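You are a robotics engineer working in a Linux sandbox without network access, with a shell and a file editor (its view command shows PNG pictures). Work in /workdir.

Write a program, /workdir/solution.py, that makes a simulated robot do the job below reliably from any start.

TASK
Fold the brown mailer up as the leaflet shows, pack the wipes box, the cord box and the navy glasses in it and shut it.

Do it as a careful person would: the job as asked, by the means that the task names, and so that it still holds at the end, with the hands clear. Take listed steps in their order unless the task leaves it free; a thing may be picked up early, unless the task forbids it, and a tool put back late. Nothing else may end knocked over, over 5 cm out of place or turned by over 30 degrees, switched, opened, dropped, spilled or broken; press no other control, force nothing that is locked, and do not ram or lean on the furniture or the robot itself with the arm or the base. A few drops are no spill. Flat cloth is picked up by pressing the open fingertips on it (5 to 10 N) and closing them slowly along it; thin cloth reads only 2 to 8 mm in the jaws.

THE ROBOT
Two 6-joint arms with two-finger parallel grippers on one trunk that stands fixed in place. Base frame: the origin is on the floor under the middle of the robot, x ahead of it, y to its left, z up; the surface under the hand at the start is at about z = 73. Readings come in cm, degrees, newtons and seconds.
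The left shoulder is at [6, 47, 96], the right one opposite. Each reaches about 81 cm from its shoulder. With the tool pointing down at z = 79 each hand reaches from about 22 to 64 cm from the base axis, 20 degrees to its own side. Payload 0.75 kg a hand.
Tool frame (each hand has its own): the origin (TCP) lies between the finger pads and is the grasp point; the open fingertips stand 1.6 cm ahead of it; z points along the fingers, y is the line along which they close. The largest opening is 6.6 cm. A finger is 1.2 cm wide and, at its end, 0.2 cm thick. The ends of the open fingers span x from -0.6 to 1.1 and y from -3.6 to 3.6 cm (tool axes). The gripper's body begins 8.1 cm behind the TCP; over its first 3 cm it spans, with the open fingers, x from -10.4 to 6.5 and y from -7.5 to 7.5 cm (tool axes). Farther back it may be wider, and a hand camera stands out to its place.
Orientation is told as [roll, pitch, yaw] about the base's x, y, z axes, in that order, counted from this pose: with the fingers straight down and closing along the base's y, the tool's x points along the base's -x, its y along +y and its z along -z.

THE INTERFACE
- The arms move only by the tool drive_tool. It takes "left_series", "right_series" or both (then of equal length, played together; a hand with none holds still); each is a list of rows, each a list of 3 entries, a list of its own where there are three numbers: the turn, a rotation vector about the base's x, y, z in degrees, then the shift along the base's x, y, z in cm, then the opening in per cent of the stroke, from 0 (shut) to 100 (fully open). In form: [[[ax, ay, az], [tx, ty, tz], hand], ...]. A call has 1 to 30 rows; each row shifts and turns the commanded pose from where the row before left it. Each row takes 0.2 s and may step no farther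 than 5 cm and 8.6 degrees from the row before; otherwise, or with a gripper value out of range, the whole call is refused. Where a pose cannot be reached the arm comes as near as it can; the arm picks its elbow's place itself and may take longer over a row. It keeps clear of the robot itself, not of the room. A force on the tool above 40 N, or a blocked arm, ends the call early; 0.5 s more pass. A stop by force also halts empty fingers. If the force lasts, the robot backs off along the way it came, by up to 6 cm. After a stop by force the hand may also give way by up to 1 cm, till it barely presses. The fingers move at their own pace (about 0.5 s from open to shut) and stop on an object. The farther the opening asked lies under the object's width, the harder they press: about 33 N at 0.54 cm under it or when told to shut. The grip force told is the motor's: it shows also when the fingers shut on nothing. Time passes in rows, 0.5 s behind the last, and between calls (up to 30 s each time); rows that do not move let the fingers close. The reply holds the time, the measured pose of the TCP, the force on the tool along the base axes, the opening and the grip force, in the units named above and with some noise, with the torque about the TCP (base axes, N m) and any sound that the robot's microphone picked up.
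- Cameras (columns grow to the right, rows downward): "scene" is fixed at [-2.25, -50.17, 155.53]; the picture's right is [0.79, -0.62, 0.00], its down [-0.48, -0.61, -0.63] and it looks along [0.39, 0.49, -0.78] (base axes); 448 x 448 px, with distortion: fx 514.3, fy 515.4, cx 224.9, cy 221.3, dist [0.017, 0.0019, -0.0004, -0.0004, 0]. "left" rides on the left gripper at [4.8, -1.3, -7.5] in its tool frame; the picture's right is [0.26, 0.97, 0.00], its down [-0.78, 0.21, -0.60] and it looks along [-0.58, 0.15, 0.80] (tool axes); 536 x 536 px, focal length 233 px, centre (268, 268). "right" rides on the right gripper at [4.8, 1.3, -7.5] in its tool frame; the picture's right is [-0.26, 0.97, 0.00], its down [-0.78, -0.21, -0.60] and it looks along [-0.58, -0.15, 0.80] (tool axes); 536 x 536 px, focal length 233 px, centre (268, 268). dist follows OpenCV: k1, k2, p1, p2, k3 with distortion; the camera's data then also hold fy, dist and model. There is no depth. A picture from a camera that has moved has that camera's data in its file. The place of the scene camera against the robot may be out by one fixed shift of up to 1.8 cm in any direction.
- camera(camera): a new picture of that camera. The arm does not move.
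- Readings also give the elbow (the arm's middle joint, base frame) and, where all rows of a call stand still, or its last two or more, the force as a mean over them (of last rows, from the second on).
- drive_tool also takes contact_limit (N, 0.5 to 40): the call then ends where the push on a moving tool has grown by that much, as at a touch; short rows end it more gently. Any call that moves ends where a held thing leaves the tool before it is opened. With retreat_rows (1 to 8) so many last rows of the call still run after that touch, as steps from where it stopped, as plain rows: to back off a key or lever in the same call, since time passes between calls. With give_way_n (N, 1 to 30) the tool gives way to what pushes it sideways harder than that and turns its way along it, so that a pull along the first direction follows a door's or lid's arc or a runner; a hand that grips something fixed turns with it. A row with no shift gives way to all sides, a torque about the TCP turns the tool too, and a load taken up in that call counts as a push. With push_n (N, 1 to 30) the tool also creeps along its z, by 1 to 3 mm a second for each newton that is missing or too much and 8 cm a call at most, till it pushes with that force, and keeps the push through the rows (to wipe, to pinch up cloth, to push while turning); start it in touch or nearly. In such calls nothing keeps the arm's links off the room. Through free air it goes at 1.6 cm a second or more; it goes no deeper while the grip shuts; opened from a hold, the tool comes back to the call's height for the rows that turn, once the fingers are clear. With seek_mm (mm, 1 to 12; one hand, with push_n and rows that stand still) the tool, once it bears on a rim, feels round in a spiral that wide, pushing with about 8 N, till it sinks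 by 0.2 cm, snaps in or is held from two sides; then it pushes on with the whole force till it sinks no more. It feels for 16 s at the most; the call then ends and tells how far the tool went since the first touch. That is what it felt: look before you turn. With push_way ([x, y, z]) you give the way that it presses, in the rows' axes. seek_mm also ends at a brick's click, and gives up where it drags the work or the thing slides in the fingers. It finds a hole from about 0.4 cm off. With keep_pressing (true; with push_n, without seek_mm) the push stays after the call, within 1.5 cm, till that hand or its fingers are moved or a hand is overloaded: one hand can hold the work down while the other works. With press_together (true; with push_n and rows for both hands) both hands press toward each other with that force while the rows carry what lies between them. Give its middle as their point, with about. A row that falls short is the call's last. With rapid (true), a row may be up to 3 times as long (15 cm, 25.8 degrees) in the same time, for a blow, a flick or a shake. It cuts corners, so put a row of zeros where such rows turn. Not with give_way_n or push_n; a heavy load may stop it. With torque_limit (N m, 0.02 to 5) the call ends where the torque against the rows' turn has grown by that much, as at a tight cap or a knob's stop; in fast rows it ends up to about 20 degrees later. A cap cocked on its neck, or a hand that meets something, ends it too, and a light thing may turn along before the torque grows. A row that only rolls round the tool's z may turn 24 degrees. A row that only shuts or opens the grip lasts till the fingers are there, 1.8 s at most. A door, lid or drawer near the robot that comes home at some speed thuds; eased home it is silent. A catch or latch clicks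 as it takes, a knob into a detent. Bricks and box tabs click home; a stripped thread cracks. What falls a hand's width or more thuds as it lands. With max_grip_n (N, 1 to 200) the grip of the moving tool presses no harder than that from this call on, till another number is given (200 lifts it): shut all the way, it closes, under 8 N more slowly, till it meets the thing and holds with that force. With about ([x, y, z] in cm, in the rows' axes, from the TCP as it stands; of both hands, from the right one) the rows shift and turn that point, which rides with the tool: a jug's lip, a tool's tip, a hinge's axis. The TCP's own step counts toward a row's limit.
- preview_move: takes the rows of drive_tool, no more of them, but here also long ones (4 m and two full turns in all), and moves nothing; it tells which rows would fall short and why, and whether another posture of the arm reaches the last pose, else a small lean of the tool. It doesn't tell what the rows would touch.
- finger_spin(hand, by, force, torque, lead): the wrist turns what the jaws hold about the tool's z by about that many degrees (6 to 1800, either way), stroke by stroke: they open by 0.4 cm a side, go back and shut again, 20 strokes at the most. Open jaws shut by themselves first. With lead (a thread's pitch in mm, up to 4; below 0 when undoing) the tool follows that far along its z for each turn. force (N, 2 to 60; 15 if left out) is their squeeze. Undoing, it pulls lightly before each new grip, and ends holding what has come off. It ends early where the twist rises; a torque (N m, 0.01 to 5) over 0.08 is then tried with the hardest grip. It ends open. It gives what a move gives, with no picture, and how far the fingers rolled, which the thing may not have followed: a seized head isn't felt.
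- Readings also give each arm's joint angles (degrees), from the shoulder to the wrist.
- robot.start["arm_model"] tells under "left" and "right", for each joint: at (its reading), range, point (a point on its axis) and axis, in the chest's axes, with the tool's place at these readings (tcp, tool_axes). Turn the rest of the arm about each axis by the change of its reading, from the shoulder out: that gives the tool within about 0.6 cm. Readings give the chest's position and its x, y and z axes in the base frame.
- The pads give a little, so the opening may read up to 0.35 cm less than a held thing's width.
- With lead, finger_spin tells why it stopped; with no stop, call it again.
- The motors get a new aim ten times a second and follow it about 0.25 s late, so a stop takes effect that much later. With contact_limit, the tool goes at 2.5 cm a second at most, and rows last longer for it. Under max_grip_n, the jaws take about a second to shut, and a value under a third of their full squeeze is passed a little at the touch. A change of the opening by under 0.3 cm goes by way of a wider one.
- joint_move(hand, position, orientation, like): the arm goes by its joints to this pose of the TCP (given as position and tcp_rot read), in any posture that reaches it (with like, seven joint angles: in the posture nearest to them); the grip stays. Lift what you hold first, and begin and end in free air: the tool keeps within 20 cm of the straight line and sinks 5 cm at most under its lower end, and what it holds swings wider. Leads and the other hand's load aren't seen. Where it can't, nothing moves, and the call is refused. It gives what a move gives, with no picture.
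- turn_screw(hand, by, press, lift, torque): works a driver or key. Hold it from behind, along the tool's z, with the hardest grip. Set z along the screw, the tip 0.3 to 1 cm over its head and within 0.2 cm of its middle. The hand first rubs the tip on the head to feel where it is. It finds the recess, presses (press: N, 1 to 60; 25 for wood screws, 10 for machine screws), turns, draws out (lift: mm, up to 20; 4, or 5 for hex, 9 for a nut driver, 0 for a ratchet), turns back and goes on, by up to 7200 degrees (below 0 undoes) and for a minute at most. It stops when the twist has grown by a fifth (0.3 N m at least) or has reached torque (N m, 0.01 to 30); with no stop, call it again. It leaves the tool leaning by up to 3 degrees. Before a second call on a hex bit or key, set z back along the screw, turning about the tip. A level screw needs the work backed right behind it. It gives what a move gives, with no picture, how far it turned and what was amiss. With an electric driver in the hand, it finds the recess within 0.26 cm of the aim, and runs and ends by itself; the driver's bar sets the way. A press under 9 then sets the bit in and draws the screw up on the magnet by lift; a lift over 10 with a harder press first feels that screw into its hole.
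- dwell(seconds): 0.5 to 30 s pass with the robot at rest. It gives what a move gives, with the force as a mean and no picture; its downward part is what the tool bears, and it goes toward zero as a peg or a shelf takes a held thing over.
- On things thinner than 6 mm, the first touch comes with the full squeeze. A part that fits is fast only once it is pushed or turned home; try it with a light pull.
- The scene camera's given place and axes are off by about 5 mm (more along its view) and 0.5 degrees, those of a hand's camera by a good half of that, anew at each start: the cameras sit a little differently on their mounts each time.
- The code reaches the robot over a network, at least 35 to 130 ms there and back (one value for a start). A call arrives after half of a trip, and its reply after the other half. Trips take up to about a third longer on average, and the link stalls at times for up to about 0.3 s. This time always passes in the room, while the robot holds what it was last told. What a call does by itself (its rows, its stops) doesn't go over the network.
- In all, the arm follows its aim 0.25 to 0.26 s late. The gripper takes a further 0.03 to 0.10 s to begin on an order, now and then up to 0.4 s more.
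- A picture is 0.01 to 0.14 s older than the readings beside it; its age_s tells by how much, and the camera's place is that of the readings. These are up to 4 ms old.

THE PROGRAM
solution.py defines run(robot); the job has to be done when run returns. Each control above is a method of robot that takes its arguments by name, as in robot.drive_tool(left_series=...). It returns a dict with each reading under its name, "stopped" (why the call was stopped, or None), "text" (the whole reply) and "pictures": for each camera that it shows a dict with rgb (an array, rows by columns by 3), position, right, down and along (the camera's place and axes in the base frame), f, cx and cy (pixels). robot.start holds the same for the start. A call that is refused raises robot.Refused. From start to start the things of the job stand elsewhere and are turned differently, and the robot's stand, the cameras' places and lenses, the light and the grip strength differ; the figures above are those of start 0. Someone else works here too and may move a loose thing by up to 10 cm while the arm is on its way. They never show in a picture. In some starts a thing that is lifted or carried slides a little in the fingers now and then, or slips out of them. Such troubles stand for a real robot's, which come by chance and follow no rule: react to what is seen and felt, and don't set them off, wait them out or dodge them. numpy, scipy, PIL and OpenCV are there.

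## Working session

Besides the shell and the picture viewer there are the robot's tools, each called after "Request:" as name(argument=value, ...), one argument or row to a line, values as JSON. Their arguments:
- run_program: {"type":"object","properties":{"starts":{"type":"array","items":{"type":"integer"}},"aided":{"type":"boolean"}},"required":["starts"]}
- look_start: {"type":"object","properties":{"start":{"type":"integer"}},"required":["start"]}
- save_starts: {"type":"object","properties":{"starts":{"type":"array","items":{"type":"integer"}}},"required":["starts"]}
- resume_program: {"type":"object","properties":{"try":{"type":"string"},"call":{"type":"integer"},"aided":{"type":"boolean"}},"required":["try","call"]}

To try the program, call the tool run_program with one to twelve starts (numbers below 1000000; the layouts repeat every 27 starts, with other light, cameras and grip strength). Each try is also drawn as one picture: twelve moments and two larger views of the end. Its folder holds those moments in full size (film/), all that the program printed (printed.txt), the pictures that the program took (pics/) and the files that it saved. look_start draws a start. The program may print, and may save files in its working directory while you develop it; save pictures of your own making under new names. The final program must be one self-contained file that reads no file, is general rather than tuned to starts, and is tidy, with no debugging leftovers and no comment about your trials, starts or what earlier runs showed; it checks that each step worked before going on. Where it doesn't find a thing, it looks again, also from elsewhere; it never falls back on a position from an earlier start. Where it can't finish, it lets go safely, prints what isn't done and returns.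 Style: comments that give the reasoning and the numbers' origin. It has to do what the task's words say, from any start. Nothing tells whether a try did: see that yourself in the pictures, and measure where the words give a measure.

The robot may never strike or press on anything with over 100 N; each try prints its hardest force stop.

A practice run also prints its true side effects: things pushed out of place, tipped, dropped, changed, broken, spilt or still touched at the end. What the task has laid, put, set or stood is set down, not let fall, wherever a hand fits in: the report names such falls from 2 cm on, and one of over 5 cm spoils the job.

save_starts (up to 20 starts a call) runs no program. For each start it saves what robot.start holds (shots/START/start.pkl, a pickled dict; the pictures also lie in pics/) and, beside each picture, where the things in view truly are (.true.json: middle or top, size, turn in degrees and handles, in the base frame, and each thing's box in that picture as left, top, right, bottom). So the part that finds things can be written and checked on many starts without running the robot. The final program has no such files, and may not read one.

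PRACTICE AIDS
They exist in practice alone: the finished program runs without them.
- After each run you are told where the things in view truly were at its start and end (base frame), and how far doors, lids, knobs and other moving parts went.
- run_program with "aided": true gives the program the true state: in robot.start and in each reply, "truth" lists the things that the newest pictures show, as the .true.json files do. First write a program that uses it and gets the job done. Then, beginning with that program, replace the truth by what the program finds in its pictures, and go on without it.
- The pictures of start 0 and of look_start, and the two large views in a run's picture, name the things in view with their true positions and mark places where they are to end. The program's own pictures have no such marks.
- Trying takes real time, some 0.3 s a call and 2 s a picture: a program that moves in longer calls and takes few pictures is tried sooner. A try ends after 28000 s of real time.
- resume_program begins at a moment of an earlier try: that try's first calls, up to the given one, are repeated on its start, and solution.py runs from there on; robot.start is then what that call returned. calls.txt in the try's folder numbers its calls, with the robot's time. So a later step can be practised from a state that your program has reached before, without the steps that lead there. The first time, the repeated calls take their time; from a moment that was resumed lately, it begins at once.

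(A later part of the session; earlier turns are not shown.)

```bash
cd /workdir && cat src/d_2fold.py
```

```text
# ---------------------------------------------------------------- folding the tray
# A crease keeps 0.55 of what it was bent beyond 9 degrees, so a panel that is to stand by itself
# has to be folded nearly flat. One hand holds the blank down while the other works.

# The lid's end is within a low hand's reach with the base at NEAR; from FAR on the hands get
# between the front wall and the robot's deck.
NEAR, FAR = 31.3, 38.5


def below(angle, stages):
    """The stages of a fold that lie beyond the angle which the panel already has."""
    return [stage for stage in stages if stage[0] > angle]


class Folder(Hands):
    def slide(self, x, y):
        """Bring the blank to a place, square to the robot."""
        def there(_):
            return (abs(self.mailer.centre[:2] - (x, y)) < (1.0, 1.5)).all() and abs(self.mailer.yaw) < 4

        self.until(there, self.drag, x, y)

    def drag(self, x, y, attempt):
        """Slide the blank under two pressed fingertips."""
        def pressing(side, share):
            mailer = start.toward(x, y, share)
            return mailer.pose(side, (along, across, CARD + 0.2), aim(-90 - side * mailer.yaw, 68, 180))

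        start = self.mailer
        along, across = (8.0, 12.0) if start.angles["back"] < 5 else (0.0, 14.5)
        self.travel({side: shifted(pressing(side, 0), 1.5 * Z) for side in SIDES}, 6, 0.3)
        paths, load = {}, -(10 + 2 * attempt) * Z
        for side in SIDES:
            poses = [pressing(side, share) for share in np.linspace(0, 1, 5)]
            way = poses[-1].tip - poses[-2].tip
            pull = 5.0 * way / (np.linalg.norm(way) + 0.05)
            paths[side] = [poses[0], poses[0]._replace(push=load), *(pose._replace(push=pull + load) for pose in poses[1:])]
        self.work(paths, pace=0.7)
        rep('dragged', *SIDES)
        self.go({side: [arm.pose()._replace(push=load), shifted(arm.pose(), 2 * Z)] for side, arm in self.arms.items()},
                pace=0.7, free=True)
        self.mailer = start.toward(x, y, 1)
        self.look()

    def prise(self, side, crease, edge, inward, axes, angle, force):
        """Lift an edge that lies flat on the table, by the friction of a fingertip pushed against it.

        The hand turns half as far as the panel, or the edge would roll off the fingertip.
        """
        def at(point, push=(0, 0, 0), lift=0.0):
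            fold, half = (Mailer(0, 0, 0, {crease: lift * share}) for share in (1, 0.5))
            return self.mailer.pose(side, fold.point(crease, *point), half.frames[crease][0] @ axes, STROKE,
                                    fold.frames[crease][0] @ push, (CORNER, STROKE / 2, 0))

        start = vec(*edge, 0) - inward * 0.5
        self.travel({side: at(start + Z)}, 4, 0.12)
        self.go({side: [at(start), at(start, -3 * Z)]}, pace=0.4)
        rep('touch', side)
        edge = vec(*edge, (self.arms[side].pose().tip - at(start).tip)[2])
        # The fingertip sticks on the table at first. Eased slowly, it slides to the edge before it rises.
        easing = [at(edge, force * inward + up * Z) for up in np.linspace(-8, 2.5, 12)]
        rising = [at(edge, force * inward + 2.5 * Z, lift) for lift in (*np.arange(0.5, 4, 0.5), *np.linspace(5, angle, 6))]
        self.work({side: easing + rising}, pace=0.4)
        rep('up', side)
        self.go({side: [at(edge, lift=angle), at(edge - 2 * inward, lift=angle)]}, pace=1.0, free=True)

    def lift_lid(self, side, attempt):
        """Crease the lid a little by its wing's far edge, so that the tuck flap stays off the table."""
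        self.hold_down(-side, (10, -1))
        self.prise(side, "lid", (20.4, 9.9), rot_z(22) @ -X, rot_z(22) @ rot_y(5) @ aim(-90, 68), 44, 11 + attempt)
        self.look({"lid": 12})

    def peg(self, side, back, depth=2.0):
        """The shut fingers behind the side edge of the tuck flap, with the back wall at an angle."""
        bent = self.mailer.folded({"back": back})
        axes = aim(np.interp(back, (25, 60), (-72, -85)), np.interp(back, (0, 15, 100, 130), (42, 27, 27, 35)))
        pose = bent.pose(side, bent.point("lid", 23.2, 8.1, -1.2), axes, spot=(0, 0, -2.0))
        return shifted(pose, Z * max(0.0, TABLE + 1.05 - pose.tip[2]) + unit(pose.axes[:, 2] * (1, 1, 0)) * (depth - 2.0))

    def raise_back(self, side, attempt):
        """Lift the lid from beneath, till the back wall keeps a slant."""
        self.hold_down(-side, (-1.5, 3))
        angle = self.mailer.angles["back"]
        self.travel({side: self.peg(side, angle - 2, depth=-0.5)}, 3, 0.12)
        self.go({side: [self.peg(side, angle + more, depth=2.4) for more in (-2, 6, 15)]}, pace=0.7)
        rep('peg15', side)
        self.go({side: [self.peg(side, a, depth=2.4) for a in (30, 45, 60, 72, 84 + 6 * attempt)]}, pace=1.5)
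        rep('peg', side)
        self.go({side: [*(self.peg(side, a) for a in (72, 60, 45, 27)), self.peg(side, 27, depth=-2)]}, pace=2.0, free=True)
        self.look({"back": 26, "lid": 18})

    def tip_blank(self, side, attempt):
        """Crease the front wall by holding it down and pulling all the rest up by the tuck flap.

        The wall is too short and stiff to be prised up by friction.
        """
        def round_tuck(back, lid, gap=5.5, front=0.0):
            heading, roll = (np.interp(back + lid, (40, 90), row) for row in ((-70, -90), (-35, 0)))
            point = self.mailer.folded({"back": back, "lid": lid}).point("lid", 23.5, 5.7, -gap / 7)
            return self.mailer.pose(side, point + 2 * HALF_DEPTH * (rot_y(-front) @ X - X), aim(heading, 24, roll), gap)

        self.hold_down(-side, (-7.0, 0.5))
        back, lid = self.mailer.angles["back"], self.mailer.angles["lid"]
        self.travel({side: round_tuck(back, lid)}, 6, 0.3)
        # Only with the lid upright can the arm lay its pads flat on the flap.
        self.go({side: [round_tuck(45, 20), round_tuck(66, 24)]}, pace=1.5)
        self.go({side: round_tuck(66, 24, 0.0)}, rest=3, max_grip_n=200)
        rep('pinched', side)
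        self.work({side: [round_tuck(66, 24, 0.0, front) for front in (15, 30, 46 + 4 * attempt)]}, pace=1.0)
        rep('tipped', *SIDES)
        self.go({side: round_tuck(66, 24, 0.0, 15)}, pace=1.5)
        last = round_tuck(back + 15, lid, front=14)
        self.go({side: [round_tuck(66, 24, front=15)] * 3 + [last, backed(last, 6)]}, pace=1.5, free=True)
        rep('off')
        # The blank stays tipped while the wall is held, so it is let down slowly.
        self.go({-side: shifted(self.arms[-side].goal, 1.5 * Z)}, pace=0.15)
        self.mailer = self.mailer.folded({"front": 14})
        self.travel({side: self.lookout(side, STATIONS[0], (0, 0, 0))})
        self.hold_down(-side, (2.5, 1.5))
        self.look({"front": 14, "back": back})

    def flatten(self, side, wall, press):
        """One hand has a wall at 141 degrees; with the other beside it, press the wall nearly flat.

        From there on the ears' roots bear on the base and the ears bend back, which takes up to 40 N.
        """
        self.travel({-side: backed(press(-side, 141), 1.2)}, 4, 0.3)
        self.work({-side: [press(-side, 141), press(-side, 141, 8)]}, pace=0.6)
        self.work({hand: [press(hand, 150, 14), press(hand, 164, 14)] for hand in SIDES}, pace=0.4, rest=2)
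        rep('164', *SIDES)
        self.go({side: press(side, 141, 10), -side: [press(-side, 141), backed(press(-side, 141), 3)]}, pace=1.0)
        rep('eased', side)
        self.mailer = self.mailer.folded({(wall + " ear", hand): -38 for hand in SIDES})

    def raise_front(self, side, attempt):
        """Hook a fingertip behind the front wall's edge and fold it over."""
        def hook(hand, angle, force=0.0, clear=0.0):
            gap, lean, dip = (STROKE, 4 + 0.15 * min(angle, 135), 75) if hand == side else (0.0, 0, 58)
            radius, depth = (WALL, np.interp(angle, (25, 90), (room, 1.2))) if angle < 105 else (5.5, 0)
            edge = self.mailer.folded({"front": angle}).point("front", -HALF_DEPTH - radius, 5.5, 0)
            push = unit((1, 0, np.interp(angle, (20, 90, 135, 160), (0.4, 0, -2.5, -4))))
            return self.mailer.pose(hand, edge - clear * X, rot_y(-lean) @ aim(-90, dip, 180), gap,
                                    force * push, (-CORNER, gap / 2 + 0.1, -depth))

        self.hold_down(-side, (2.5, 1.5))
        start = self.mailer.angles["front"]
        room = min(1.2, WALL * sin(start) - 0.3)
        self.travel({side: hook(side, start, clear=0.8)}, 4, 0.12)
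        self.work({side: [hook(side, *stage) for stage in ((start, 5 + attempt), *below(start, ((35, 7), (50, 6))))]}, pace=0.5)
        rep('50', side)
        self.work({side: [hook(side, *stage) for stage in below(start, ((65, 5), (80, 4), (95, 4), (115, 4), (135, 5), (141, 10)))]},
                  pace=0.8)
        rep('141', side)
        self.mailer = self.mailer.folded({"front": 141})
        self.flatten(side, "front", hook)
        self.hold_strip(-side)
        last = hook(side, 70, clear=0.8)
        self.go({side: [*(hook(side, angle) for angle in (130, 110, 85)), last, backed(last, 3)]}, pace=1.0, free=True)
        self.look({"front": 85, ("front ear", LEFT): -38, ("front ear", RIGHT): -38})

    def hold_strip(self, side):
        self.hold_down(side, (0, 17.5), aim(-90, 45), STROKE)

    def crease_back(self, side, attempt):
        """Swing the lid forward as far as the back wall follows it."""
        self.hold_strip(-side)
        angle = self.mailer.angles["back"] - 5
        self.travel({side: self.peg(side, angle, depth=-2)}, 3, 0.2)
        self.work({side: [self.peg(side, a) for a in np.linspace(angle, 140 + 2 * attempt, 9)]}, pace=1.5)
        rep('140', *SIDES)
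        self.go({side: [*(self.peg(side, a) for a in (130, 115, 100, 85, 70)), self.peg(side, 68, depth=-4)]},
                pace=2.5, free=True)
        self.look({"back": 64, "lid": 16})

    def press_back(self, side, attempt):
        """Press the back wall down, and bend the lid back, out of the way of the front wall and of the side walls."""
        def press(hand, angle, force=0.0, clear=0.0):
            v, heading, dip, roll = (np.interp(angle, (75, 100, 120, 140), row) for row in (
                (7.6, 6.8, 5.5, 5.5), (-110, -114, -122, -135), (32, 38, 48, 58), (0, 0, -6, -12)))
            point = self.mailer.folded({"back": angle}).point("back", 10.9, v, -0.25) + clear * X
            return self.mailer.pose(hand, point, aim(heading, dip, roll) if hand == side else aim(-112, 45),
                                    push=force * unit((-1, 0, np.interp(angle, (90, 135, 160), (0, -2.5, -4)))))

        def behind_lid(lid, depth=2.0, clear=0.0):
            point = self.mailer.folded({"lid": lid}).point("lid", 23.4, 8.1, 1.5 + clear)
            return self.mailer.pose(-side, point, aim(-94, 27), spot=(0, 0, -depth))

        self.hold_strip(-side)
        start, lid = self.mailer.angles["back"], min(self.mailer.angles["lid"], 13)
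        self.travel({side: press(side, min(start, 75), clear=1.8)}, 7, 0.3)
        self.work({side: [press(side, *stage) for stage in ((75, 1, 0.8), (100, 2), (120, 3), (135, 5), (141, 10))]}, pace=0.8)
        rep('141', side)
        self.mailer = self.mailer.folded({"back": 141, "lid": lid})
        self.travel({-side: behind_lid(lid, -1, 0.8)}, 5, 0.3)
        self.work({-side: [behind_lid(lid, 2, 0.8), *(behind_lid(angle) for angle in (-15, -35, -52 - 3 * attempt))],
                   side: [press(side, 141, force) for force in (10, 14, 16, 18)]}, pace=1.2)
        rep('-52', *SIDES)
        self.go({-side: [behind_lid(-35), behind_lid(-12, 2, 0.8), behind_lid(-12, -3, 0.8)], side: press(side, 141, 12)}, pace=1.5)
        self.mailer = self.mailer.folded({"lid": -17})
        self.flatten(side, "back", press)
        self.hold_strip(-side)
        self.go({side: [press(side, *stage) for stage in ((135, 3), (120, 1), (100, 0), (78, 0, 1.2))]}, pace=1.0, free=True)
        self.look({"back": 88, "lid": -16, ("back ear", LEFT): -38, ("back ear", RIGHT): -38})

    def hold_base(self, side):
        """Hold the base with the hand leaning out over the side wall, clear of the lid."""
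        self.hold_down(side, (-0.3, 3.2), rot_x(-22) @ aim(0, 78, 180))

    def fold_ear(self, side, wall, attempt):
        """Sweep an ear round with the shut fingertips, nearly flat against its wall."""
        def sweep(angle, radius, force=0.0):
            axes = aim(np.interp(angle, (-30, 0, 90), (-100, -92, -75)), 43, -90) if end > 0 else aim(-92, 48, -128)
            behind, ahead = (self.mailer.folded({(ear, LEFT): angle}).point(
                (ear, LEFT), end * (HALF_DEPTH + 2.2), EAR_CREASE + radius, z) for z in (-0.4, 0.6))
            return self.mailer.pose(side, behind, axes, push=force * (ahead - behind))

        ear, end = wall + " ear", PANELS[wall].out[0]
        self.hold_base(-side)
        start = self.mailer.angles[ear, side]
        self.travel({side: shifted(sweep(min(start, 30) - 5, 3.8), 1.8 * end * self.mailer.axes[:, 0])}, 6, 0.3)
        self.work({side: [*(sweep(angle, 3.5, 2.5) for angle in np.linspace(min(start, 30) + 15, 90, 6)),
                          sweep(115, 3.2, 2.5), sweep(140, 3.0, 2.5), sweep(158 + 4 * attempt, 3.0, 2.5)]}, pace=0.7)
        rep('160', side)
        self.go({side: [sweep(130, 3.0), sweep(95, 3.0), sweep(55, 3.2)]}, pace=1.0, free=True)
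        self.look({(ear, side): 78, wall: 78})

    def right_wall(self, side, wall, attempt):
        """Push a wall that has sagged upright; its ear would stand too high for the side wall to roll over."""
        def push(angle, force=0.0, clear=0.0):
            point = self.mailer.folded({wall: angle}).point(wall, end * (HALF_DEPTH + 3.6), EAR_CREASE, -0.9 - clear)
            return self.mailer.pose(side, point, aim(-90, 31, -20), push=-end * force * X, spot=(0, 0, -1.5))

        end = PANELS[wall].out[0]
        self.hold_base(-side)
        start = self.mailer.angles[wall]
        self.travel({side: push(start, clear=1.0)}, 5, 0.3)
        self.work({side: [push(start), push(95, 3 + attempt)]}, pace=0.5, rest=1)
        rep('pushed', side)
        # Friction in the crease keeps the wall up only if it is let go slowly.
        self.go({side: [*(push(95 - 1.2 * k, (3 + attempt) * max(0, 1 - k / 8)) for k in range(1, 13)), push(80, clear=0.8)]},
                pace=0.5, free=True)
        self.look({wall: 88})

    def lift_side(self, side, attempt):
        """Crease a side's inner wall a little, so that a finger fits under it."""
        self.hold_base(-side)
        self.prise(side, ("inner", LEFT), (-2.3, SIDE_END), -Y, rot_x(-10) @ aim(0, 84), 52, 8 + attempt)
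        self.look({("inner", side): 11})

    def raise_side(self, side, attempt):
        """Scoop a side's strip up with one finger, and crease its outer wall and its top."""
        def under(angles, push=(0, 0), radius=1.3, clear=0.0, lean=42):
            bent = self.mailer.folded(dict(zip(strip(LEFT), angles)))
            return self.mailer.pose(side, bent.point(("inner", LEFT), -0.5, 16.82 + radius, -clear),
                                    rot_x(-lean) @ aim(0, 90), STROKE, (0, *push), (0, STROKE / 2, 0))

        self.hold_base(-side)
        outward = side * self.mailer.axes[:, 1]
        first, last = under((0, 0, 8), radius=5.6, clear=0.6, lean=30), under((40, 30, 14), clear=0.6)
        self.travel({side: shifted(first, 1.5 * outward + Z)}, 4, 0.3)
        self.place({side: shifted(first, 1.5 * outward)})
        self.go({side: [first, under((8, 0, 14), (0, 1), 4.2, 1.1, 38), under((20, 0, 20), (-0.5, 2), 2.8, 1.1),
                        under((38, 5, 15), (-1, 1.5), 1.5, 0.1), under((62, 8, 15), (-1.5, 1)), under((88, 10, 16), (-2, 0))]},
                pace=1.0)
        self.work({side: [under((93, 35, 22), (-3, -4)), under((92, 65, 28), (-1, -8 - attempt), lean=34)]}, pace=0.4)
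        rep('65', side)
        self.go({side: [under((85, 45, 16), lean=34), under((62, 35, 14)), last, shifted(last, 6 * outward + Z)]},
                pace=2.0, free=True)
        self.look(dict(zip(strip(side), (45, 33, 14))))

    def astride(self, side, inside, outside, height, force=0.0, lean=0.0, dip=72.0):
        """One fingertip on either side of a side wall, each given by its v."""
        gap = (outside - inside) / cos(lean)
        return self.mailer.pose(side, (0.4 - 0.25 * height, inside, height), rot_x(-lean) @ aim(0, dip, 180),
                                gap, -force * Z, (0, gap / 2, 0))

    def roll_side(self, side, attempt):
        """Roll the inner wall down over the ears with one finger, while the other backs the outer wall.

        Both are then pinched together low down and drawn downward, which takes the tab into its slot.
        """
        def behind(angles, clear=0.0):
            _, v, z = self.mailer.folded(dict(zip(strip(LEFT), angles))).point(("inner", LEFT), 0, 18.5, -clear)
            return self.astride(side, v, v + 3.8, z, lean=14, dip=82)

        def pinching(height, force=0.0):
            return self.astride(side, HALF_WIDTH - 0.7, HALF_WIDTH, height, force)

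        self.hold_base(-side)
        foot, top, inner = (self.mailer.angles[name] for name in strip(side))
        if foot < 80:
            self.travel({side: behind((foot, top, inner), 3.5)}, 0, 0.15)
            self.go({side: [behind((max(foot, 55), top, inner), 0.6), behind((max(foot, 65), top + 5, inner)),
                            behind((86, top + 15, inner + 5))]}, pace=0.7)
        else:
            self.travel({side: self.astride(side, 7.3, 11.1, 9.5, 0, 8)}, 0, 0.15)
        rep('86', side)
        self.work({side: [self.astride(side, 7.3, 11.1, 6.8, 4, 8), self.astride(side, 7.2, 11.0, 5.5, 4, 4)]}, pace=0.4)
        rep('5.5', side)
        self.work({side: [self.astride(side, 7.1, 10.8, 4.3, 2), self.astride(side, 7.1, 10.7, 1.3, 1)]}, pace=0.6)
        rep('1.3', side)
        self.work({side: pinching(1.8)._replace(push=self.mailer.axes @ vec(0, (8 + attempt) * side, 3))}, pace=0.15, rest=3)
        rep('pinched', side)
        self.work({side: [pinching(1.8, 12), pinching(0.6, 12)]}, pace=0.3, rest=1)
        rep('slid', side)
        self.work({side: pinching(0.9)})
        self.work({side: self.astride(side, 7.8, 11.2, 0.9)}, rest=2)
        self.go({side: self.astride(side, 7.8, 11.2, 8)}, free=True)
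        self.look(dict(zip(strip(side), (90, 82, 98))))

    def seat_side(self, side, attempt):
        """Press on the top of a rolled side wall, so that its tab goes right home."""
        self.hold_base(-side)
        v = 9.3 - 0.1 * attempt
        self.travel({side: self.astride(side, v, v, 8)}, 2, 0.1)
        self.work({side: [self.astride(side, v, v, 6.8, force) for force in (0, 14 + 3 * attempt)]}, pace=0.4, rest=2)
        rep('top', side)
        self.go({side: [self.astride(side, v, v, z) for z in (6.8, 8.5)]}, free=True)
        self.seated.add(side)
        self.look(dict.fromkeys(strip(side), 90))

    def make_side(self, side):
        outer, top, inner = strip(side)

        def rolled(angles):
            return angles[outer] > 84 and angles[top] + angles[inner] > 168

        for wall in ("front", "back"):
            if self.mailer.angles[wall] < 84 and not self.seated:
                self.right_wall(side, wall, 0)
            self.until(lambda angles: angles[wall] > 77, self.right_wall, side, wall)
        self.until(lambda angles: 2 * angles[outer] + angles[top] + angles[inner] > 5, self.lift_side, side)
        self.until(lambda angles: angles[outer] > 25, self.raise_side, side)
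        self.until(rolled, self.roll_side, side)
        self.until(lambda angles: side in self.seated, self.seat_side, side)

    def fold_tray(self, y, hand):
        """Steps 2 to 5 of the leaflet: front and back wall up, ears in, side walls up and rolled."""
        self.seated = set()
        if self.mailer.angles["back"] < 14:
            self.slide(NEAR, y)
            self.until(lambda angles: angles["lid"] + 1.5 * angles["back"] > 7, self.lift_lid, hand)
            self.until(lambda angles: angles["back"] > 14, self.raise_back, hand)
        self.slide(FAR, y)
        hand = LEFT if y >= 0 else RIGHT
        self.until(lambda angles: angles["front"] > 6.5, self.tip_blank, hand)
        self.until(lambda angles: angles["front"] > 76, self.raise_front, hand)
        self.until(lambda angles: angles["back"] > 52, self.crease_back, hand)
        self.until(lambda angles: angles["back"] > 78 and angles["lid"] < -6, self.press_back, hand)
        for side, wall in itertools.product((-hand, hand), ("back", "front")):
            self.until(lambda angles: angles[wall + " ear", side] > 62, self.fold_ear, side, wall)
        for side in (hand, -hand):
            self.make_side(side)
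```

```bash
cd /workdir && cat src/d_3pack.py src/d_4shut.py
```

```text
# ---------------------------------------------------------------- packing

GRIP = 8        # newtons: ample for 40 g, and gentle on the glasses and the cartons
SEARCH = [(54, -22), (54, -37), (34, -38), (34, -23), (54, 20), (50, 33), (34, 24), (60, 8), (60, -8), (44, -52)]
Grip = namedtuple("Grip", "side point axes")


def gripping(grip, place, gap=0.0):
    """The hand's pose for a grip on a thing at a place."""
    return Pose(place.foot + rot_z(place.yaw) @ grip.point, rot_z(place.yaw) @ grip.axes, gap)


def at_height(pose, height):
    return shifted(pose, (TABLE + height - pose.tip[2]) * Z)


class Packer(Folder):
    def __init__(self, robot):
        super().__init__(robot)
        self.ground = None
        self.places = {}    # where each thing that is still to be packed was last seen

    def nearer_hand(self, point):
        return LEFT if point[1] > self.mailer.centre[1] else RIGHT

    def overlook(self, point):
        """A picture from above that shows the table 10 cm to each side of a point, and 25 cm before and behind it."""
        side = self.nearer_hand(point)
        for aside in range(0, 30, 4):
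            y = point[1] + side * aside
            farthest = shoulder(side)[0] + np.sqrt(54 ** 2 - min(abs(y - shoulder(side)[1]), 47) ** 2)
            pose = Pose(vec(np.clip(point[0], 30, farthest), y, TABLE + 17), aim(90 * side, 90), STROKE)
            if self.clearance(side, pose) > 2:
                break
        self.travel({side: pose})
        return self.view(side)

    def find(self, thing):
        """Look for a thing where it lay last, then all over the table."""
        for point in ([self.places[thing].foot] if thing in self.places else []) + SEARCH:
            place = spot_thing(self.overlook(point), thing)[1]
            if place:
                self.places[thing] = place
                DEV_THING(thing, place)
                return place
        raise Trouble(f"the {thing.name} was not found")

    def ease(self, grip, place):
        """How much room the joints and the hand have in a grip on a thing at a place; under 0.7 is too little."""
        pose, arm = gripping(grip, place, STROKE), self.arms[grip.side]
        room = min(arm.slack(pose), arm.slack(shifted(pose, 9 * Z))) / 2
        if room < 0.7:
            return room
        hand = np.vstack([hand_points(grip.side, shifted(pose, up * Z)) for up in (0, 7)])
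        return min(room, self.mailer.distance(hand), deck_distance(hand), 3)

    def best_grip(self, thing, place):
        """How to take a thing, if it can be: a box across its width, the glasses across one rim."""
        if thing is GLASSES:
            holds, points = [aim(0, 90, 0), aim(0, 90, 180)], [vec(-3.2, 0, 0.9), vec(3.2, 0, 0.9)]
        else:
            holds, points = [aim(heading, 70, roll) for heading in (0, 180) for roll in (0, 180)], [vec(0, 0, 0.55)]

        def merit(grip):
            roll = self.arms[grip.side].joints_for(gripping(grip, place))[5]
            return self.ease(grip, place) - abs(roll) / 200 + grip.side * place.foot[1] / 20

        grips = itertools.starmap(Grip, itertools.product(SIDES, points, holds))
        return max((grip for grip in grips if self.ease(grip, place) > 0.7), key=merit, default=None)

    def pick(self, thing, place, grip):
        """Grip a thing. Gives its place."""
        side, pose = grip.side, gripping(grip, place, STROKE)
        self.travel({side: shifted(pose, 7 * Z)}, 0, 0.3)
        place = spot_thing(self.view(side), thing)[1] or place
        DEV_THING(thing, place)
        place = place._replace(yaw=self.places[thing].yaw + wrap(place.yaw - self.places[thing].yaw, 180))
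        pose = gripping(grip, place, STROKE)
        self.place({side: at_height(pose, thing.size[2] + 1.2)})
        self.view(side)
        self.place({side: pose}, pace=1.0, within=0.25)
        self.go({side: pose._replace(gap=0.0)}, rest=5, max_grip_n=GRIP)
        rep('grip', side)
        if abs(self.arms[side].opening - thing.size[1] + 0.2) > 0.6:
            raise Trouble(f"the {thing.name} was missed")
        self.rig.carrying = True
        return place

    def put(self, side, pose):
        """Lower what the hand holds till it rests, and open the fingers a little."""
        self.go({side: [shifted(pose, Z), pose._replace(push=-2 * Z)]}, pace=0.8)
        rep('set', side)
        self.rig.carrying = False
        self.go({side: pose._replace(gap=self.arms[side].opening + 1.0)}, rest=2, max_grip_n=200)

    def free_place(self, thing, places, barred):
        """The nearest place outside the barred cells where a thing has room and can be gripped, if there is one."""
        ground, place = self.ground, places[thing]
        grip = self.best_grip(thing, place)
        others = ground.cover([corners_of(other, there, 1.0) for other, there in places.items() if other is not thing])
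        taken = ground.clutter | grown(~ground.table, 2) | others | ground.cover(self.mailer.corners())
        # What can be gripped is carried over the blank and the other things; anything else has to slide.
        in_way = (ground.clutter if grip else taken) & ~ground.cover([corners_of(thing, place, 0.5)])
        options = []
        for spin in range(-60, 61, 15) if grip else [0]:
            feet = ground.room_for(corners_of(thing, Place(0, place.yaw + spin), 1.2), taken | barred)
            options += [(np.linalg.norm(foot - place.foot) + abs(spin) / 15, Place(foot, place.yaw + spin)) for foot in feet]
        for _, new in sorted(options, key=lambda option: option[0])[:400]:
            hold = grip or self.best_grip(thing, new)
            way = np.vstack([corners_of(thing, place), corners_of(thing, new)])
            if hold and self.ease(hold, new) > 2.5 and not (ground.cover([way]) & in_way).any():
                return new
        return None

    def move_aside(self, thing, barred, attempt):
        """Take a thing to the nearest free place. A box that is too far off to grip slides under the fingertips."""
        place = self.find(thing)
        grip, new = self.best_grip(thing, place), self.free_place(thing, self.places, barred)
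        if not new:
            raise Trouble(f"there is no room for the {thing.name}")
        rep(f'aside {new}')
        if grip:
            place = self.pick(thing, place, grip)
            self.go({grip.side: [shifted(gripping(grip, there), 3.5 * Z) for there in (place, new)]}, pace=1.5)
            self.put(grip.side, gripping(grip, new))
        else:
            side = self.nearer_hand(place.foot)
            reach = place.foot - shoulder(side)
            axes = aim(atan2(reach[1], reach[0]), np.interp(np.hypot(*reach[:2]), (52, 70), (70, 42)))
            first, last = (Pose(there.foot + thing.size[2] * Z - axes @ lowest_spot(axes, 0), axes, 2.4) for there in (place, new))
            load, pull = -(5 + attempt) * Z, 2 * unit(new.foot - place.foot)
            self.travel({side: shifted(first, Z)}, 4, 0.3)
            self.go({side: [first, first._replace(push=load), last._replace(push=load + pull), last._replace(push=load),
                            shifted(last, 2 * Z)]}, pace=0.7, free=True)
        self.places[thing] = new
        self.find(thing)

    def work_area(self, y, hand):
        """The cells which the blank and the low parts of the hands pass over, for folding at that y."""
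        def patch(x, us, vs):
            return np.array([(x + u, y + v) for u in us for v in vs])

        stages = [self.mailer.toward(NEAR, y, share).corners() for share in np.linspace(0, 1, 4)]
        swept = [np.vstack(panel) for panel in zip(*stages)] + [patch(NEAR, (0, FAR - NEAR + 5.5), (-SIDE_END, SIDE_END))]
        # Fingers get under the side strips' ends, and a camera passes low beside the tuck flap.
        return grown(self.ground.cover(swept), 1) | self.ground.cover(
            [patch(FAR, (-4.5, 2), (-27.3, 27.3)), patch(NEAR, (18.5, 24), (0, 20 * hand))])

    def make_room(self, views):
        """Choose how far to the left to fold and which hand lifts the lid, and move aside what is to be packed
        if it lies there."""
        def in_way(thing, area):
            return (self.ground.cover([corners_of(thing, self.places[thing])]) & area).sum() > 2

        def cost(plan):
            area = self.work_area(*plan)
            under = self.ground.cover([np.array([(FAR + u, plan[0] + v) for u in (-4, 2) for v in (-25, 25)])])
            return (abs(plan[0] - plan[1]) / 8 + sum(in_way(thing, area) for thing in THINGS)
                    + (area & grown(self.ground.clutter, 2)).sum() / 30 + (under & ~self.ground.table).sum() / 8)

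        def can_clear(area):
            places = dict(self.places)
            for thing in THINGS:
                if in_way(thing, area):
                    places[thing] = self.free_place(thing, places, area)
                    if not places[thing]:
                        return False
            return True

        views = views + [self.overlook(point) for point in SEARCH[:6]]
        for thing in THINGS:
            seen = next((place for view in views[::-1] if (place := spot_thing(view, thing)[1])), None)
            self.places[thing] = seen or self.find(thing)
        self.ground = Ground(views, self.mailer, self.places)
        # Both arms can do all steps while the mailer is within 7 cm of the middle.
        plans = sorted(((y * hand, hand) for y in range(-2, 8) for hand in SIDES), key=cost)
        plan = next((plan for plan in plans if can_clear(self.work_area(*plan))), plans[0])
        area = self.work_area(*plan)
        rep(f'spot {plan} cost {cost(plan):.1f}')
        for thing in THINGS:
            self.until(lambda _: not in_way(thing, area), self.move_aside, thing, area)
        return plan

    def pack(self, thing, attempt):
        """Lay the boxes side by side on the bottom and the glasses across them."""
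        place = self.find(thing)
        grip = self.best_grip(thing, place)
        if not grip:
            return self.move_aside(thing, False, attempt)
        self.pick(thing, place, grip)
        side, arm, mailer = grip.side, self.arms[grip.side], self.mailer
        self.go({side: shifted(arm.goal, 7 * Z)}, pace=1.5)
        self.view(side)
        if thing is GLASSES:
            foot = mailer.centre + mailer.axes @ vec(0.4, 0, CARD + WIPES.size[2] + 0.3)
            goal = max((gripping(grip, Place(foot, mailer.yaw + yaw)) for yaw in (90, -90)), key=arm.slack)
            # Leaning the hand toward the robot keeps it off the lid.
            goal = goal._replace(axes=turn(-8 * mailer.axes[:, 1]) @ goal.axes)
        else:
            foot = mailer.centre + mailer.axes @ vec(0.3, 3.1 if thing is CORD else -3.1, CARD)
            goal = gripping(grip, Place(foot, mailer.yaw + (0 if grip.axes[0, 2] > 0 else 180)))
        over = shifted(at_height(goal, 9.5), -2 * mailer.axes[:, 0])
        self.travel({side: over})
        self.place({side: at_height(goal, 8.5)})
        self.glance()
        self.put(side, goal)
        self.go({side: [at_height(arm.goal, 8.5), over._replace(gap=arm.goal.gap)]}, pace=1.5, free=True)
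        self.go({side: over._replace(gap=STROKE)}, rest=2)
        self.glance()
        del self.places[thing]
        self.look()


# ---------------------------------------------------------------- shutting

class Job(Packer):
    def on_tuck(self, side, **angles):
        return self.mailer.folded(angles).on(side, "tuck", (25.0, 4.6), tool_axes(vec(-sin(12), -cos(12), 0), X))

    def on_wing(self, side, angle):
        return self.mailer.folded({("wing", LEFT): angle}).on(
            side, ("wing", LEFT), (15.7, 11.6), tool_axes(vec(-sin(55), -cos(55), 0), Y))

    def clip(self, side, angle, behind, out=0.0, radius=3.4, **angles):
        """One fingertip on a wing that stands at an angle, the other behind the lid."""
        _, v, z = Mailer(0, 0, 0, {("wing", LEFT): angle}).point(("wing", LEFT), 0, WING_CREASE + radius, 0)
        return self.mailer.folded(angles).on(side, "lid", (16.6, v + out + 0.1, (z - behind) / 2),
                                             tool_axes(vec(-sin(30), -cos(30), 0), X), z + behind)

    def pinch(self, side, pose):
        self.travel({side: pose._replace(gap=3.5)}, 7, 0.25)
        self.go({side: pose}, rest=2, max_grip_n=200)
        rep('pinch', side)
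        if self.arms[side].opening < CARD / 3:
            raise Trouble("the fingers missed the card")

    def let_go(self, side):
        pose = self.arms[side].goal._replace(gap=3.0, push=np.zeros(3))
        self.go({side: pose}, rest=2)
        self.go({side: backed(pose, 7)}, free=True)
        rep('let go')

    def crease_tuck(self, side, attempt):
        """Twist the tuck flap over. The other hand holds the lid by a wing, or the box would swing up."""
        start = self.mailer.angles["tuck"]
        self.pinch(-side, self.on_wing(-side, self.mailer.angles["wing", -side]))
        self.pinch(side, self.on_tuck(side))
        self.go({side: [self.on_tuck(side, tuck=angle) for angle in np.linspace(start, 118 + 4 * attempt, 8)]})
        rep('tuck', side)
        self.go({side: [self.on_tuck(side, tuck=angle) for angle in (100, 85, 70, 56)]})
        self.let_go(side)
        self.let_go(-side)
        self.look({"tuck": 55})

    def fold_wing(self, side, lower, attempt):
        """Twist a wing half way, then clip it flat on the lid so that it stays square.

        With `lower`, the clip then also swings the lid down and back, which leaves it leaning forward.
        """
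        start = self.mailer.angles["wing", side]
        self.pinch(-side, self.on_tuck(-side))
        if start < 35:
            self.pinch(side, self.on_wing(side, start))
            self.go({side: [self.on_wing(side, angle) for angle in (*np.linspace(start, 96, 6), 80, 62, 48)]})
            self.let_go(side)
            start = 48
        self.mailer = self.mailer.folded({("wing", side): start})
        radius = np.interp(start, (55, 80), (3.4, 5.8))
        self.travel({side: self.clip(side, start - 5, np.interp(start, (55, 80), (1.5, 0.6)), 4, radius)}, 0, 0.3)
        self.place({side: self.clip(side, start - 5, 1.5, 1)}, within=0.2)
        self.go({side: [self.clip(side, angle, 1.5) for angle in (50, 70, 90, 105)]}, pace=0.5)
        rep('105', side)
        self.go({side: [self.clip(side, angle, 0.0) for angle in (125, 145, 160, 168)]}, pace=0.3)
        self.go({side: self.clip(side, 170, 0.0)._replace(gap=0.0)}, rest=8 + 6 * attempt, max_grip_n=12)
        rep('clip', side)
        lid = self.mailer.angles["lid"]
        if lower:
            self.let_go(-side)
            way = [self.clip(side, 170, 0.0, lid=angle)._replace(gap=0.0, push=-2 * Z)
                   for angle in (*np.linspace(lid, 58, 6), 46, 35, 24)]
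            self.go({side: way[:6]})
            rep('58', side)
            self.go({side: way[6:]})
            lid = 24
        self.go({side: [self.clip(side, *stage, lid=lid) for stage in (
            (160, 0.1, 0, 3.4), (140, 0.3, 0, 4.4), (110, 0.5, 0, 5.8), (90, 0.6, 1, 5.8), (90, 0.6, 7, 5.8))]},
            pace=0.7, free=True)
        if not lower:
            self.let_go(-side)
        self.look({("wing", side): 95, "lid": lid})

    def enter_tuck(self, side, attempt):
        """Pinch over the ridge of lid and tuck flap, steer the flap in behind the front wall and press the lid shut."""
        def ridge(tuck, lid, gap=6.0, pitch=0.0, force=0.0, clear=0.0):
            near = mailer.folded({"tuck": tuck, "lid": lid}).point("tuck", TUCK_CREASE + 3.4, 1.0, -clear)
            push = force * vec(-cos(lid + tuck), 0, -sin(lid + tuck) - 0.3)
            return mailer.pose(side, near, rot_y(-pitch) @ aim(-90, 62 + 0.35 * pitch), gap, push, (0, -gap / 2, 0))

        def on_lid(lid, force):
            point = mailer.folded({"lid": lid}).point("lid", TUCK_CREASE - 4.2, 1.0, 0)
            return mailer.pose(side, point, rot_y(np.interp(lid, (68, 85), (0, 12))) @ aim(-90, 62), 6.0, -force * Z, (0, 3.0, 0))

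        # The other hand holds the box down by the top of a side wall, ahead of where the wing comes down.
        axes = aim(-90, 38)
        hold = self.mailer.pose(-side, (-1.7, 9.55, 6.6), axes, 4.6, spot=lowest_spot(axes, 0))
        self.travel({-side: shifted(hold, 0.8 * Z)}, 4, 0.12)
        self.go({-side: [hold, hold._replace(push=-18 * Z)]}, pace=0.5)
        rep('held', -side)
        self.glance()
        mailer = self.mailer
        tuck, lid = mailer.angles["tuck"], mailer.angles["lid"]
        self.travel({side: ridge(tuck, lid, clear=1.0)}, 2, 0.2)
        self.go({side: [ridge(tuck, lid), ridge(tuck + 15, 42, force=1.5), ridge(95, 46, force=3), ridge(112, 48, force=4)]},
                pace=0.4, rest=1, max_grip_n=200)
        rep('112', side)
        self.go({side: [ridge(118, 54, 4.6, 14, 4), ridge(118, 60, 4.3, 20, 3), ridge(116, 66, 4.3, 24, 3)]},
                pace=0.3, turn_pace=3, rest=1)
        rep('entered', side)
        self.go({side: [on_lid(68, 3), on_lid(76, 4)]}, pace=0.5, rest=1)
        rep('76', side)
        self.go({-side: backed(hold, 5)}, pace=1, free=True)
        self.glance()
        self.go({side: [on_lid(85, 5), on_lid(91, 8)]}, pace=0.5, rest=2)
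        rep('shut', side)
        self.go({side: shifted(on_lid(91, 0), 6 * Z)}, pace=1, free=True)
        self.look({"lid": 90, "tuck": 90})

    def shut(self):
        """Steps 6 and 7 of the leaflet: wings and tuck flap folded, lid shut."""
        self.until(lambda angles: angles["tuck"] > 42, self.crease_tuck, RIGHT)
        self.until(lambda angles: angles["wing", LEFT] > 85, self.fold_wing, LEFT, False)
        self.until(lambda angles: angles["wing", RIGHT] > 85 and angles["lid"] > 10, self.fold_wing, RIGHT, True)
        self.until(lambda angles: angles["lid"] + angles["back"] > 174, self.enter_tuck, RIGHT)

    def do(self):
        views = self.survey()
        DEV_FRAME(self)
        self.fold_tray(*self.make_room(views))
        self.holds = {}
        self.look()
        for thing in THINGS:
            self.until(lambda _: thing not in self.places, self.pack, thing)
        self.shut()
```

```bash
cd /workdir && cat dev/wrap.py dev/e50.py dev/ed.py dev/v0.py dev/tr.py; ./r 70_3 raise_front 22 200
```

```text
# ================= dev only =================
import pickle, base64, zlib, traceback, time
np.set_printoptions(precision=2,suppress=True,linewidth=200)
class Spy:
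    def __init__(s,robot,n0=0):
        s.r=robot; s.start=robot.start; s.Refused=robot.Refused; s.n=n0; s.log=[]; s.seen={}; s.true=None; s.shown=None; s.note(robot.start,'start'); s.job=None; s.states={}
        s.lines=[]; s.looks=[]; s.frame=None; s.t=0; s.steps=[]
    def note(s,r,kind):
        s.cur={q['name']:q for q in r.get('truth') or []}; s.seen.update(s.cur)
        if 'brown mailer' in s.cur or s.true: s.true=true_mailer(s.cur,s.true)
        d=dict(r,kind=kind,n=s.n); d['pictures']={k:{**p,'rgb':None} for k,p in (r.get('pictures') or {}).items()}; s.log.append(d); return d
    def __getattr__(s,name):
        f=getattr(s.r,name)
        def g(**kw):
            r=f(**kw); s.n+=1; d=s.note(r,name); s.t=r.get('time_s',s.t)
            if s.job: d['goal']={k:tuple(a.goal) for k,a in s.job.arms.items()}
            if name!='camera':
                ex=[l[:170] for l in r['text'].split('\n') if not l.startswith(('left_','right_','chest','time_s')) and 'joints allow' not in l and 'stops so far' not in l]
                if ex: s.lines.append(f'  # {s.n} {ex}')
            return r
        return g
    def mine(s,c,yaw):
        t,m=s.frame; return rot_z(m[2]-t[2])@(vec(*c[:2],73)-vec(*t[:2],73))+vec(*m[:2],73),yaw+m[2]-t[2]
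    def truth(s):
        if not s.true or not s.frame: return None
        c,y=s.mine(s.true.centre,s.true.yaw); return Mailer(*c[:2],y,s.true.angles)
    def save(s):
        pickle.dump(s.log,open('log.pkl','wb')); pickle.dump(s.states,open('states.pkl','wb')); pickle.dump((s.frame,s.looks),open('looks.pkl','wb')); open('rep.txt','w').write('\n'.join(s.lines)+'\n')
SPY=None
def flat(m): return m and (*m.centre[:2],m.yaw,dict(m.angles))
def snap():
    j=SPY.job
    SPY.states[SPY.n]=zlib.compress(pickle.dumps(({k:{**a.__dict__,'goal':tuple(a.goal)} for k,a in j.arms.items()},flat(j.mailer),flat(SPY.true),SPY.frame,j.ground and j.ground.__dict__,
        {t.name:tuple(p) for t,p in j.places.items()},{k:v for k,v in j.__dict__.items() if k not in('rig','arms','mailer','ground','places')})))
def restore(j):
    if 'STATE' not in globals(): return False
    A,M,T,SPY.frame,G,P,O=pickle.loads(zlib.decompress(base64.b64decode(STATE)))
    for k in A: j.arms[k].__dict__.update(A[k]); j.arms[k].goal=Pose(*j.arms[k].goal)
    j.mailer=Mailer(*M); j.__dict__.update(O); j.places={t:Place(*P[t.name]) for t in THINGS if t.name in P}
    if T: SPY.true=true_mailer(SPY.cur,Mailer(*T))
    if G: j.ground=Ground.__new__(Ground); j.ground.__dict__.update(G)
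    return True
def rep(tag,*sides):
    tag=re.sub(r"Thing\(name=|, size.*?\)\)|, array\(\[\[(.|\n)*\]\].*\)(?=\))|np.float64|array",'',tag)
    m=SPY.job.mailer or Mailer(0,0,0); c,M=m.centre,m.axes; o=f'{SPY.n} {tag}:'
    if tag[:2] in('==','!!'): o=f'{SPY.n} {tag} t{SPY.t:.0f}'; SPY.steps.append(tag)
    snap()
    for k in sides:
        a=SPY.job.arms[k]; p=a.pose()
        o+=f" {a.name[0]} p{((p.tip-c)@M).round(1)} e{((p.tip-a.goal.tip)@M).round(1)} F{(a.force@M).round().astype(int)} g{a.opening}"
    t=SPY.truth()
    if t:
        tilt=SPY.seen['brown mailer']['tilt']; s=SPY.shown; x=show(t,s)
        if s and np.linalg.norm(s.centre-t.centre)<.15 and abs(s.yaw-t.yaw)<.8: x=x[x.index(')')+1:]; t=Mailer(*s.centre[:2],s.yaw,t.angles)
        o+=' | '+x+(f' tilt{tilt}' if tilt else '')
        SPY.shown=t.folded({n:a for n,a in s.angles.items() if abs(a-t.angles[n])<=1.5}) if s else t
    SPY.lines.append(' '.join(o.split()).replace('[ ','['))
def DEV(l): SPY.lines.append(f"cal {len(l['traces'])} {len(l['agreeing'])}")
def DEV_FRAME(job):
    if SPY.true: SPY.frame=flat(SPY.true)[:3],flat(job.mailer)[:3]
    rep('calibrated')
def DEV_ROUTE(l):
    if l['least']>5: SPY.lines.append(f"  route risk {l['least']:.0f} {NAME[l['side']]}")
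def DEV_THING(thing,place):
    o=f'{thing.name} at {place.foot[:2]} {place.yaw:.0f}'
    if thing.name in SPY.seen and SPY.frame:
        q=SPY.seen[thing.name]; c,y=SPY.mine(q['centre'],q['yaw']); o+=f' err {(place.foot-c)[:2]} {wrap(place.yaw-y,180):.0f}'
    SPY.lines.append(f'  {SPY.n} {o}')
_view=Hands.view
def view(self,side):
    v=_view(self,side); v.n=SPY.n; return v
Hands.view=view
_track=globals().get('track'); CHEAT=False
def track(views,expected,before,*a,**k):
    t=SPY.truth(); t0=time.time(); m=t if CHEAT else _track(views,expected,before,*a,**k)
    SPY.looks.append(dict(n=SPY.n,views=[v.n for v in views],expected=flat(expected),before=flat(before),true=flat(t),found=flat(m),step=SPY.steps[-1:],a=a,k=k,tilt=SPY.seen.get('brown mailer',{}).get('tilt')))
    if CHEAT or not m: rep('look')
    elif t: rep(f'look {time.time()-t0:.0f}s err({(m.centre-t.centre)[0]:.1f},{(m.centre-t.centre)[1]:.1f},{m.yaw-t.yaw:.0f}) '+' '.join(f'{SHORT[n]}{m.angles[n]-t.angles[n]:+.0f}' for n in CREASES if abs(m.angles[n]-t.angles[n])>4))
    else: rep('look '+show(m,before))
    return m
def run(robot):
    global SPY
    SPY=Spy(robot,globals().get('N0',0)); job=SPY.job=Job(SPY); t0=time.time(); end='END'
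    try: main(job,restore(job))
    except Trouble as e: end='ABORT '+str(e)
    except Exception: end='CRASH '+traceback.format_exc()[-300:]
    rep(end); SPY.save()
    print(end,f'{SPY.t:.0f}s real {time.time()-t0:.0f}s;',' '.join(x[3:] for x in SPY.steps if not x.endswith(' 0')).replace('an arm was stopped','!')[:300])
CHEAT=True
def main(job,resumed):
    job.do()
def sub(p,*pairs):
    import glob
    p=glob.glob('/workdir/src/'+p+'*')[0] if '/' not in p else '/workdir/'+p; s=open(p).read()
    for a,b in zip(pairs[::2],pairs[1::2]):
        if isinstance(a,tuple):
            i=s.index(a[0]); j=s.index(a[1],i) if a[1] else len(s); s=s[:i]+b+s[j:]
        else:
            assert a in s,('missing',a[:70]); s=s.replace(a,b)
    open(p,'w').write(s)
import sys,glob,pickle,zlib,os
exec(''.join(open(f).read() for f in sorted(glob.glob('/workdir/src/[a-c]_*.py'))))
exec(open('/workdir/dev/tr.py').read())
np.set_printoptions(precision=2,suppress=True,linewidth=200)
from PIL import Image
def rundir(run): return sorted(glob.glob('/workdir/runs/%03d_start%s'%(int(str(run).split('_')[0]),(str(run)+'_*').split('_')[1])))[0]
def runs(n): return ['%d_%s'%(n,d.split('start')[1]) for d in sorted(glob.glob('/workdir/runs/%03d_start*'%n),key=lambda d:int(d.split('start')[1]))]
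def load(run): return pickle.load(open(rundir(run)+'/log.pkl','rb'))
def grid(ims,cols):
    ims=list(ims)
    while len(ims)%cols: ims.append(ims[0]*0)
    return np.vstack([np.hstack(ims[i:i+cols]) for i in range(0,len(ims),cols)])
def save(im,n='a'): Image.fromarray(np.ascontiguousarray(np.clip(im,0,255).astype(np.uint8))).save(f'/workdir/out/{n}.png')
LOC={}
def DEV(l): LOC.update(l)
class Run:
    def __init__(s,run):
        s.name=run; s.d=rundir(run); s.L=load(run); S=pickle.load(open(s.d+'/states.pkl','rb')); s.S=S
        b=S[max(S)]; st=pickle.loads(b if b[0]==128 else zlib.decompress(b)); s.A=st[0]
        if os.path.exists(s.d+'/looks.pkl'): s.frame,s.looks=pickle.load(open(s.d+'/looks.pkl','rb'))
        s.cams=[r['n'] for r in s.L if r['kind']=='camera']; s.by={r['n']:r for r in s.L}
        s.files=sorted(glob.glob(s.d+'/pics/*.png'),key=lambda f:int(os.path.basename(f).split('_')[0]))[-len(s.cams):]
        b=S[min(S)]
        if b[0]==128: M=pickle.loads(b)[1]; s.m=Mailer(*M['centre'][:2],M['yaw'])
        else: M=pickle.loads(zlib.decompress(b))[1]; s.m=M and Mailer(*M)
    def view(s,n):
        r=s.by[n]; name,p=next(iter(r['pictures'].items())); k=1 if name=='left' else -1
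        last=next(s.by[i] for i in range(n,-1,-1) if s.by[i]['kind']!='camera'); arms={j:Arm(j,last) for j in SIDES}
        for j in SIDES:
            for a in('miscount','askew','grey'): setattr(arms[j],a,s.A[j][a])
        if p['rgb'] is None: p=dict(p,rgb=np.array(Image.open(s.files[s.cams.index(n)]))[...,:3])
        v=View(arms[k],p,arms[-k]); v.n=n; v.raw=p['rgb']; v.truth={q['name']:q for q in r.get('truth') or []}; return v
    def places(s,upto=40):
        T={}
        for r in s.L[:upto]: T.update({q['name']:q for q in r.get('truth') or []})
        T0={}
        for r in s.L[:24]: T0.update({q['name']:q for q in r.get('truth') or []})
        t=true_mailer(T0); R=rot_z(s.m.yaw-t.yaw)
        return {n:Place(R@(vec(*q['centre'][:2],73)-t.centre)+s.m.centre,q['yaw']+s.m.yaw-t.yaw) for n,q in T.items() if 'yaw' in q and 'centre' in q},T
S66=['66_%d'%s for s in (0,3,4,6,9,10,11,13,17,20,24,26)]
TN={'front':'front wall','back':'back wall','lid':'lid','tuck':'tuck flap'}
for s_ in SIDES: TN.update({(k,s_):NAME[s_]+' '+v for k,v in{'back ear':'back ear','front ear':'front ear','outer':'outer wall','top':'wall top','inner':'inner wall','wing':'lid wing'}.items()})
def true_mailer(T,old=None):
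    ang=dict(old.angles) if old else {}
    ang.update({k:T['brown mailer '+v]['now'] for k,v in TN.items() if 'brown mailer '+v in T})
    if 'brown mailer' not in T: return old.folded(ang)
    q=T['brown mailer']; yaw=wrap(q['yaw']+90); c=vec(*q['centre'][:2]); ys=[yaw]; cs=[c]
    for k in('front','back',('outer',1),('outer',-1)):
        t=T.get('brown mailer '+TN[k])
        if t:
            o=PANELS[k].out*PANELS[k].at; d=vec(*t['pivot'][:2])-c; cs.append(c+d-(rot_z(yaw)@o)[:2])
            if k[0]=='outer': ys.append(yaw+wrap(atan2(d[1],d[0])-atan2(o[1],o[0])-yaw))
    return Mailer(*np.mean(cs,0),np.mean(ys),ang)
SHORT={n:n[0] if isinstance(n,str) else ''.join(w[0] for w in n[0].split())+NAME[n[1]][0].upper() for n in CREASES}
def show(m,old=None): return f'M({m.centre[0]:.1f},{m.centre[1]:.1f},{m.yaw:.1f}) '+' '.join(f"{SHORT[n]}={a:.0f}" for n,a in m.angles.items() if abs(a-(old.angles[n] if old else 0))>1.5)
149 == raise_front(-1,) 0 t269 |
153 50: r p[-6.1 -4.7 4.6] e[-0.3 0. -0.1] F[-8 -2 -1] g6.52 | f=46
154 141: r p[1.6 -4.8 5. ] e[-0.4 0.1 -0.3] F[-5 -1 8] g6.39 | f=138 feL=-5 feR=-5
157 164: l p[0.3 6.3 0.3] e[0.1 1.3 -1.8] F[-2 2 1] g0.0 r p[2.9 -6.4 1.6] e[-0.2 -1.5 -1.8] F[-1 -1 1] g6.39 | M(44.7,-3.8,-10.2) f=86 b=24 feL=1 feR=-1
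158 eased: r p[2. -6.2 3.9] e[-0.1 -1.2 -1.3] F[1 1 -2] g6.39 | f=80
161 held: l p[-0.2 16.9 0.7] e[-0.2 0.1 -0.3] F[-3 2 22] g6.37 |
170 look: | M(48.0,-3.1,-1.0) b=30
170 == crease_back(-1,) 0 t324 |
171 !! an arm was stopped t328 l p[-11.3 16.8 0.7] e[-0.2 0.1 -0.3] F[0 1 20] g6.37 r p[20.7 -10.9 9.4] e[0.6 -0.7 1. ] F[-11 -7 8] g0.0 | b=28
181 == crease_back(-1,) 1 t341 |
183 held: l p[0.1 16.9 1. ] e[0.1 0.1 -0. ] F[-2 0 22] g6.39 |
186 !! an arm was stopped t350 l p[0.3 16.9 1. ] e[0.2 0.1 -0. ] F[0 0 22] g6.37 r p[21.2 -11.1 9.6] e[1. -0.9 1.6] F[-13 -8 10] g0.0 |
195 == crease_back(-1,) 2 t361 |
197 held: l p[0.2 16.7 1. ] e[0.2 -0.1 0. ] F[-1 0 21] g6.39 |
200 !! an arm was stopped t370 l p[0.3 16.7 1. ] e[0.3 -0.1 -0. ] F[-1 -1 21] g6.37 r p[20.9 -10.9 9.5] e[0.6 -0.7 1.4] F[-12 -6 8] g0.0 |
210 == crease_back(-1,) 3 t382 |
212 held: l p[0.2 16.7 1. ] e[0.2 -0.1 0. ] F[0 1 22] g6.39 |
215 !! an arm was stopped t391 l p[0.2 16.8 1. ] e[0.2 -0.1 -0. ] F[-1 -1 21] g6.37 r p[21.2 -11.2 9.6] e[1. -1. 1.6] F[-11 -6 9] g0.0 |
224 ABORT could not crease back: |
```

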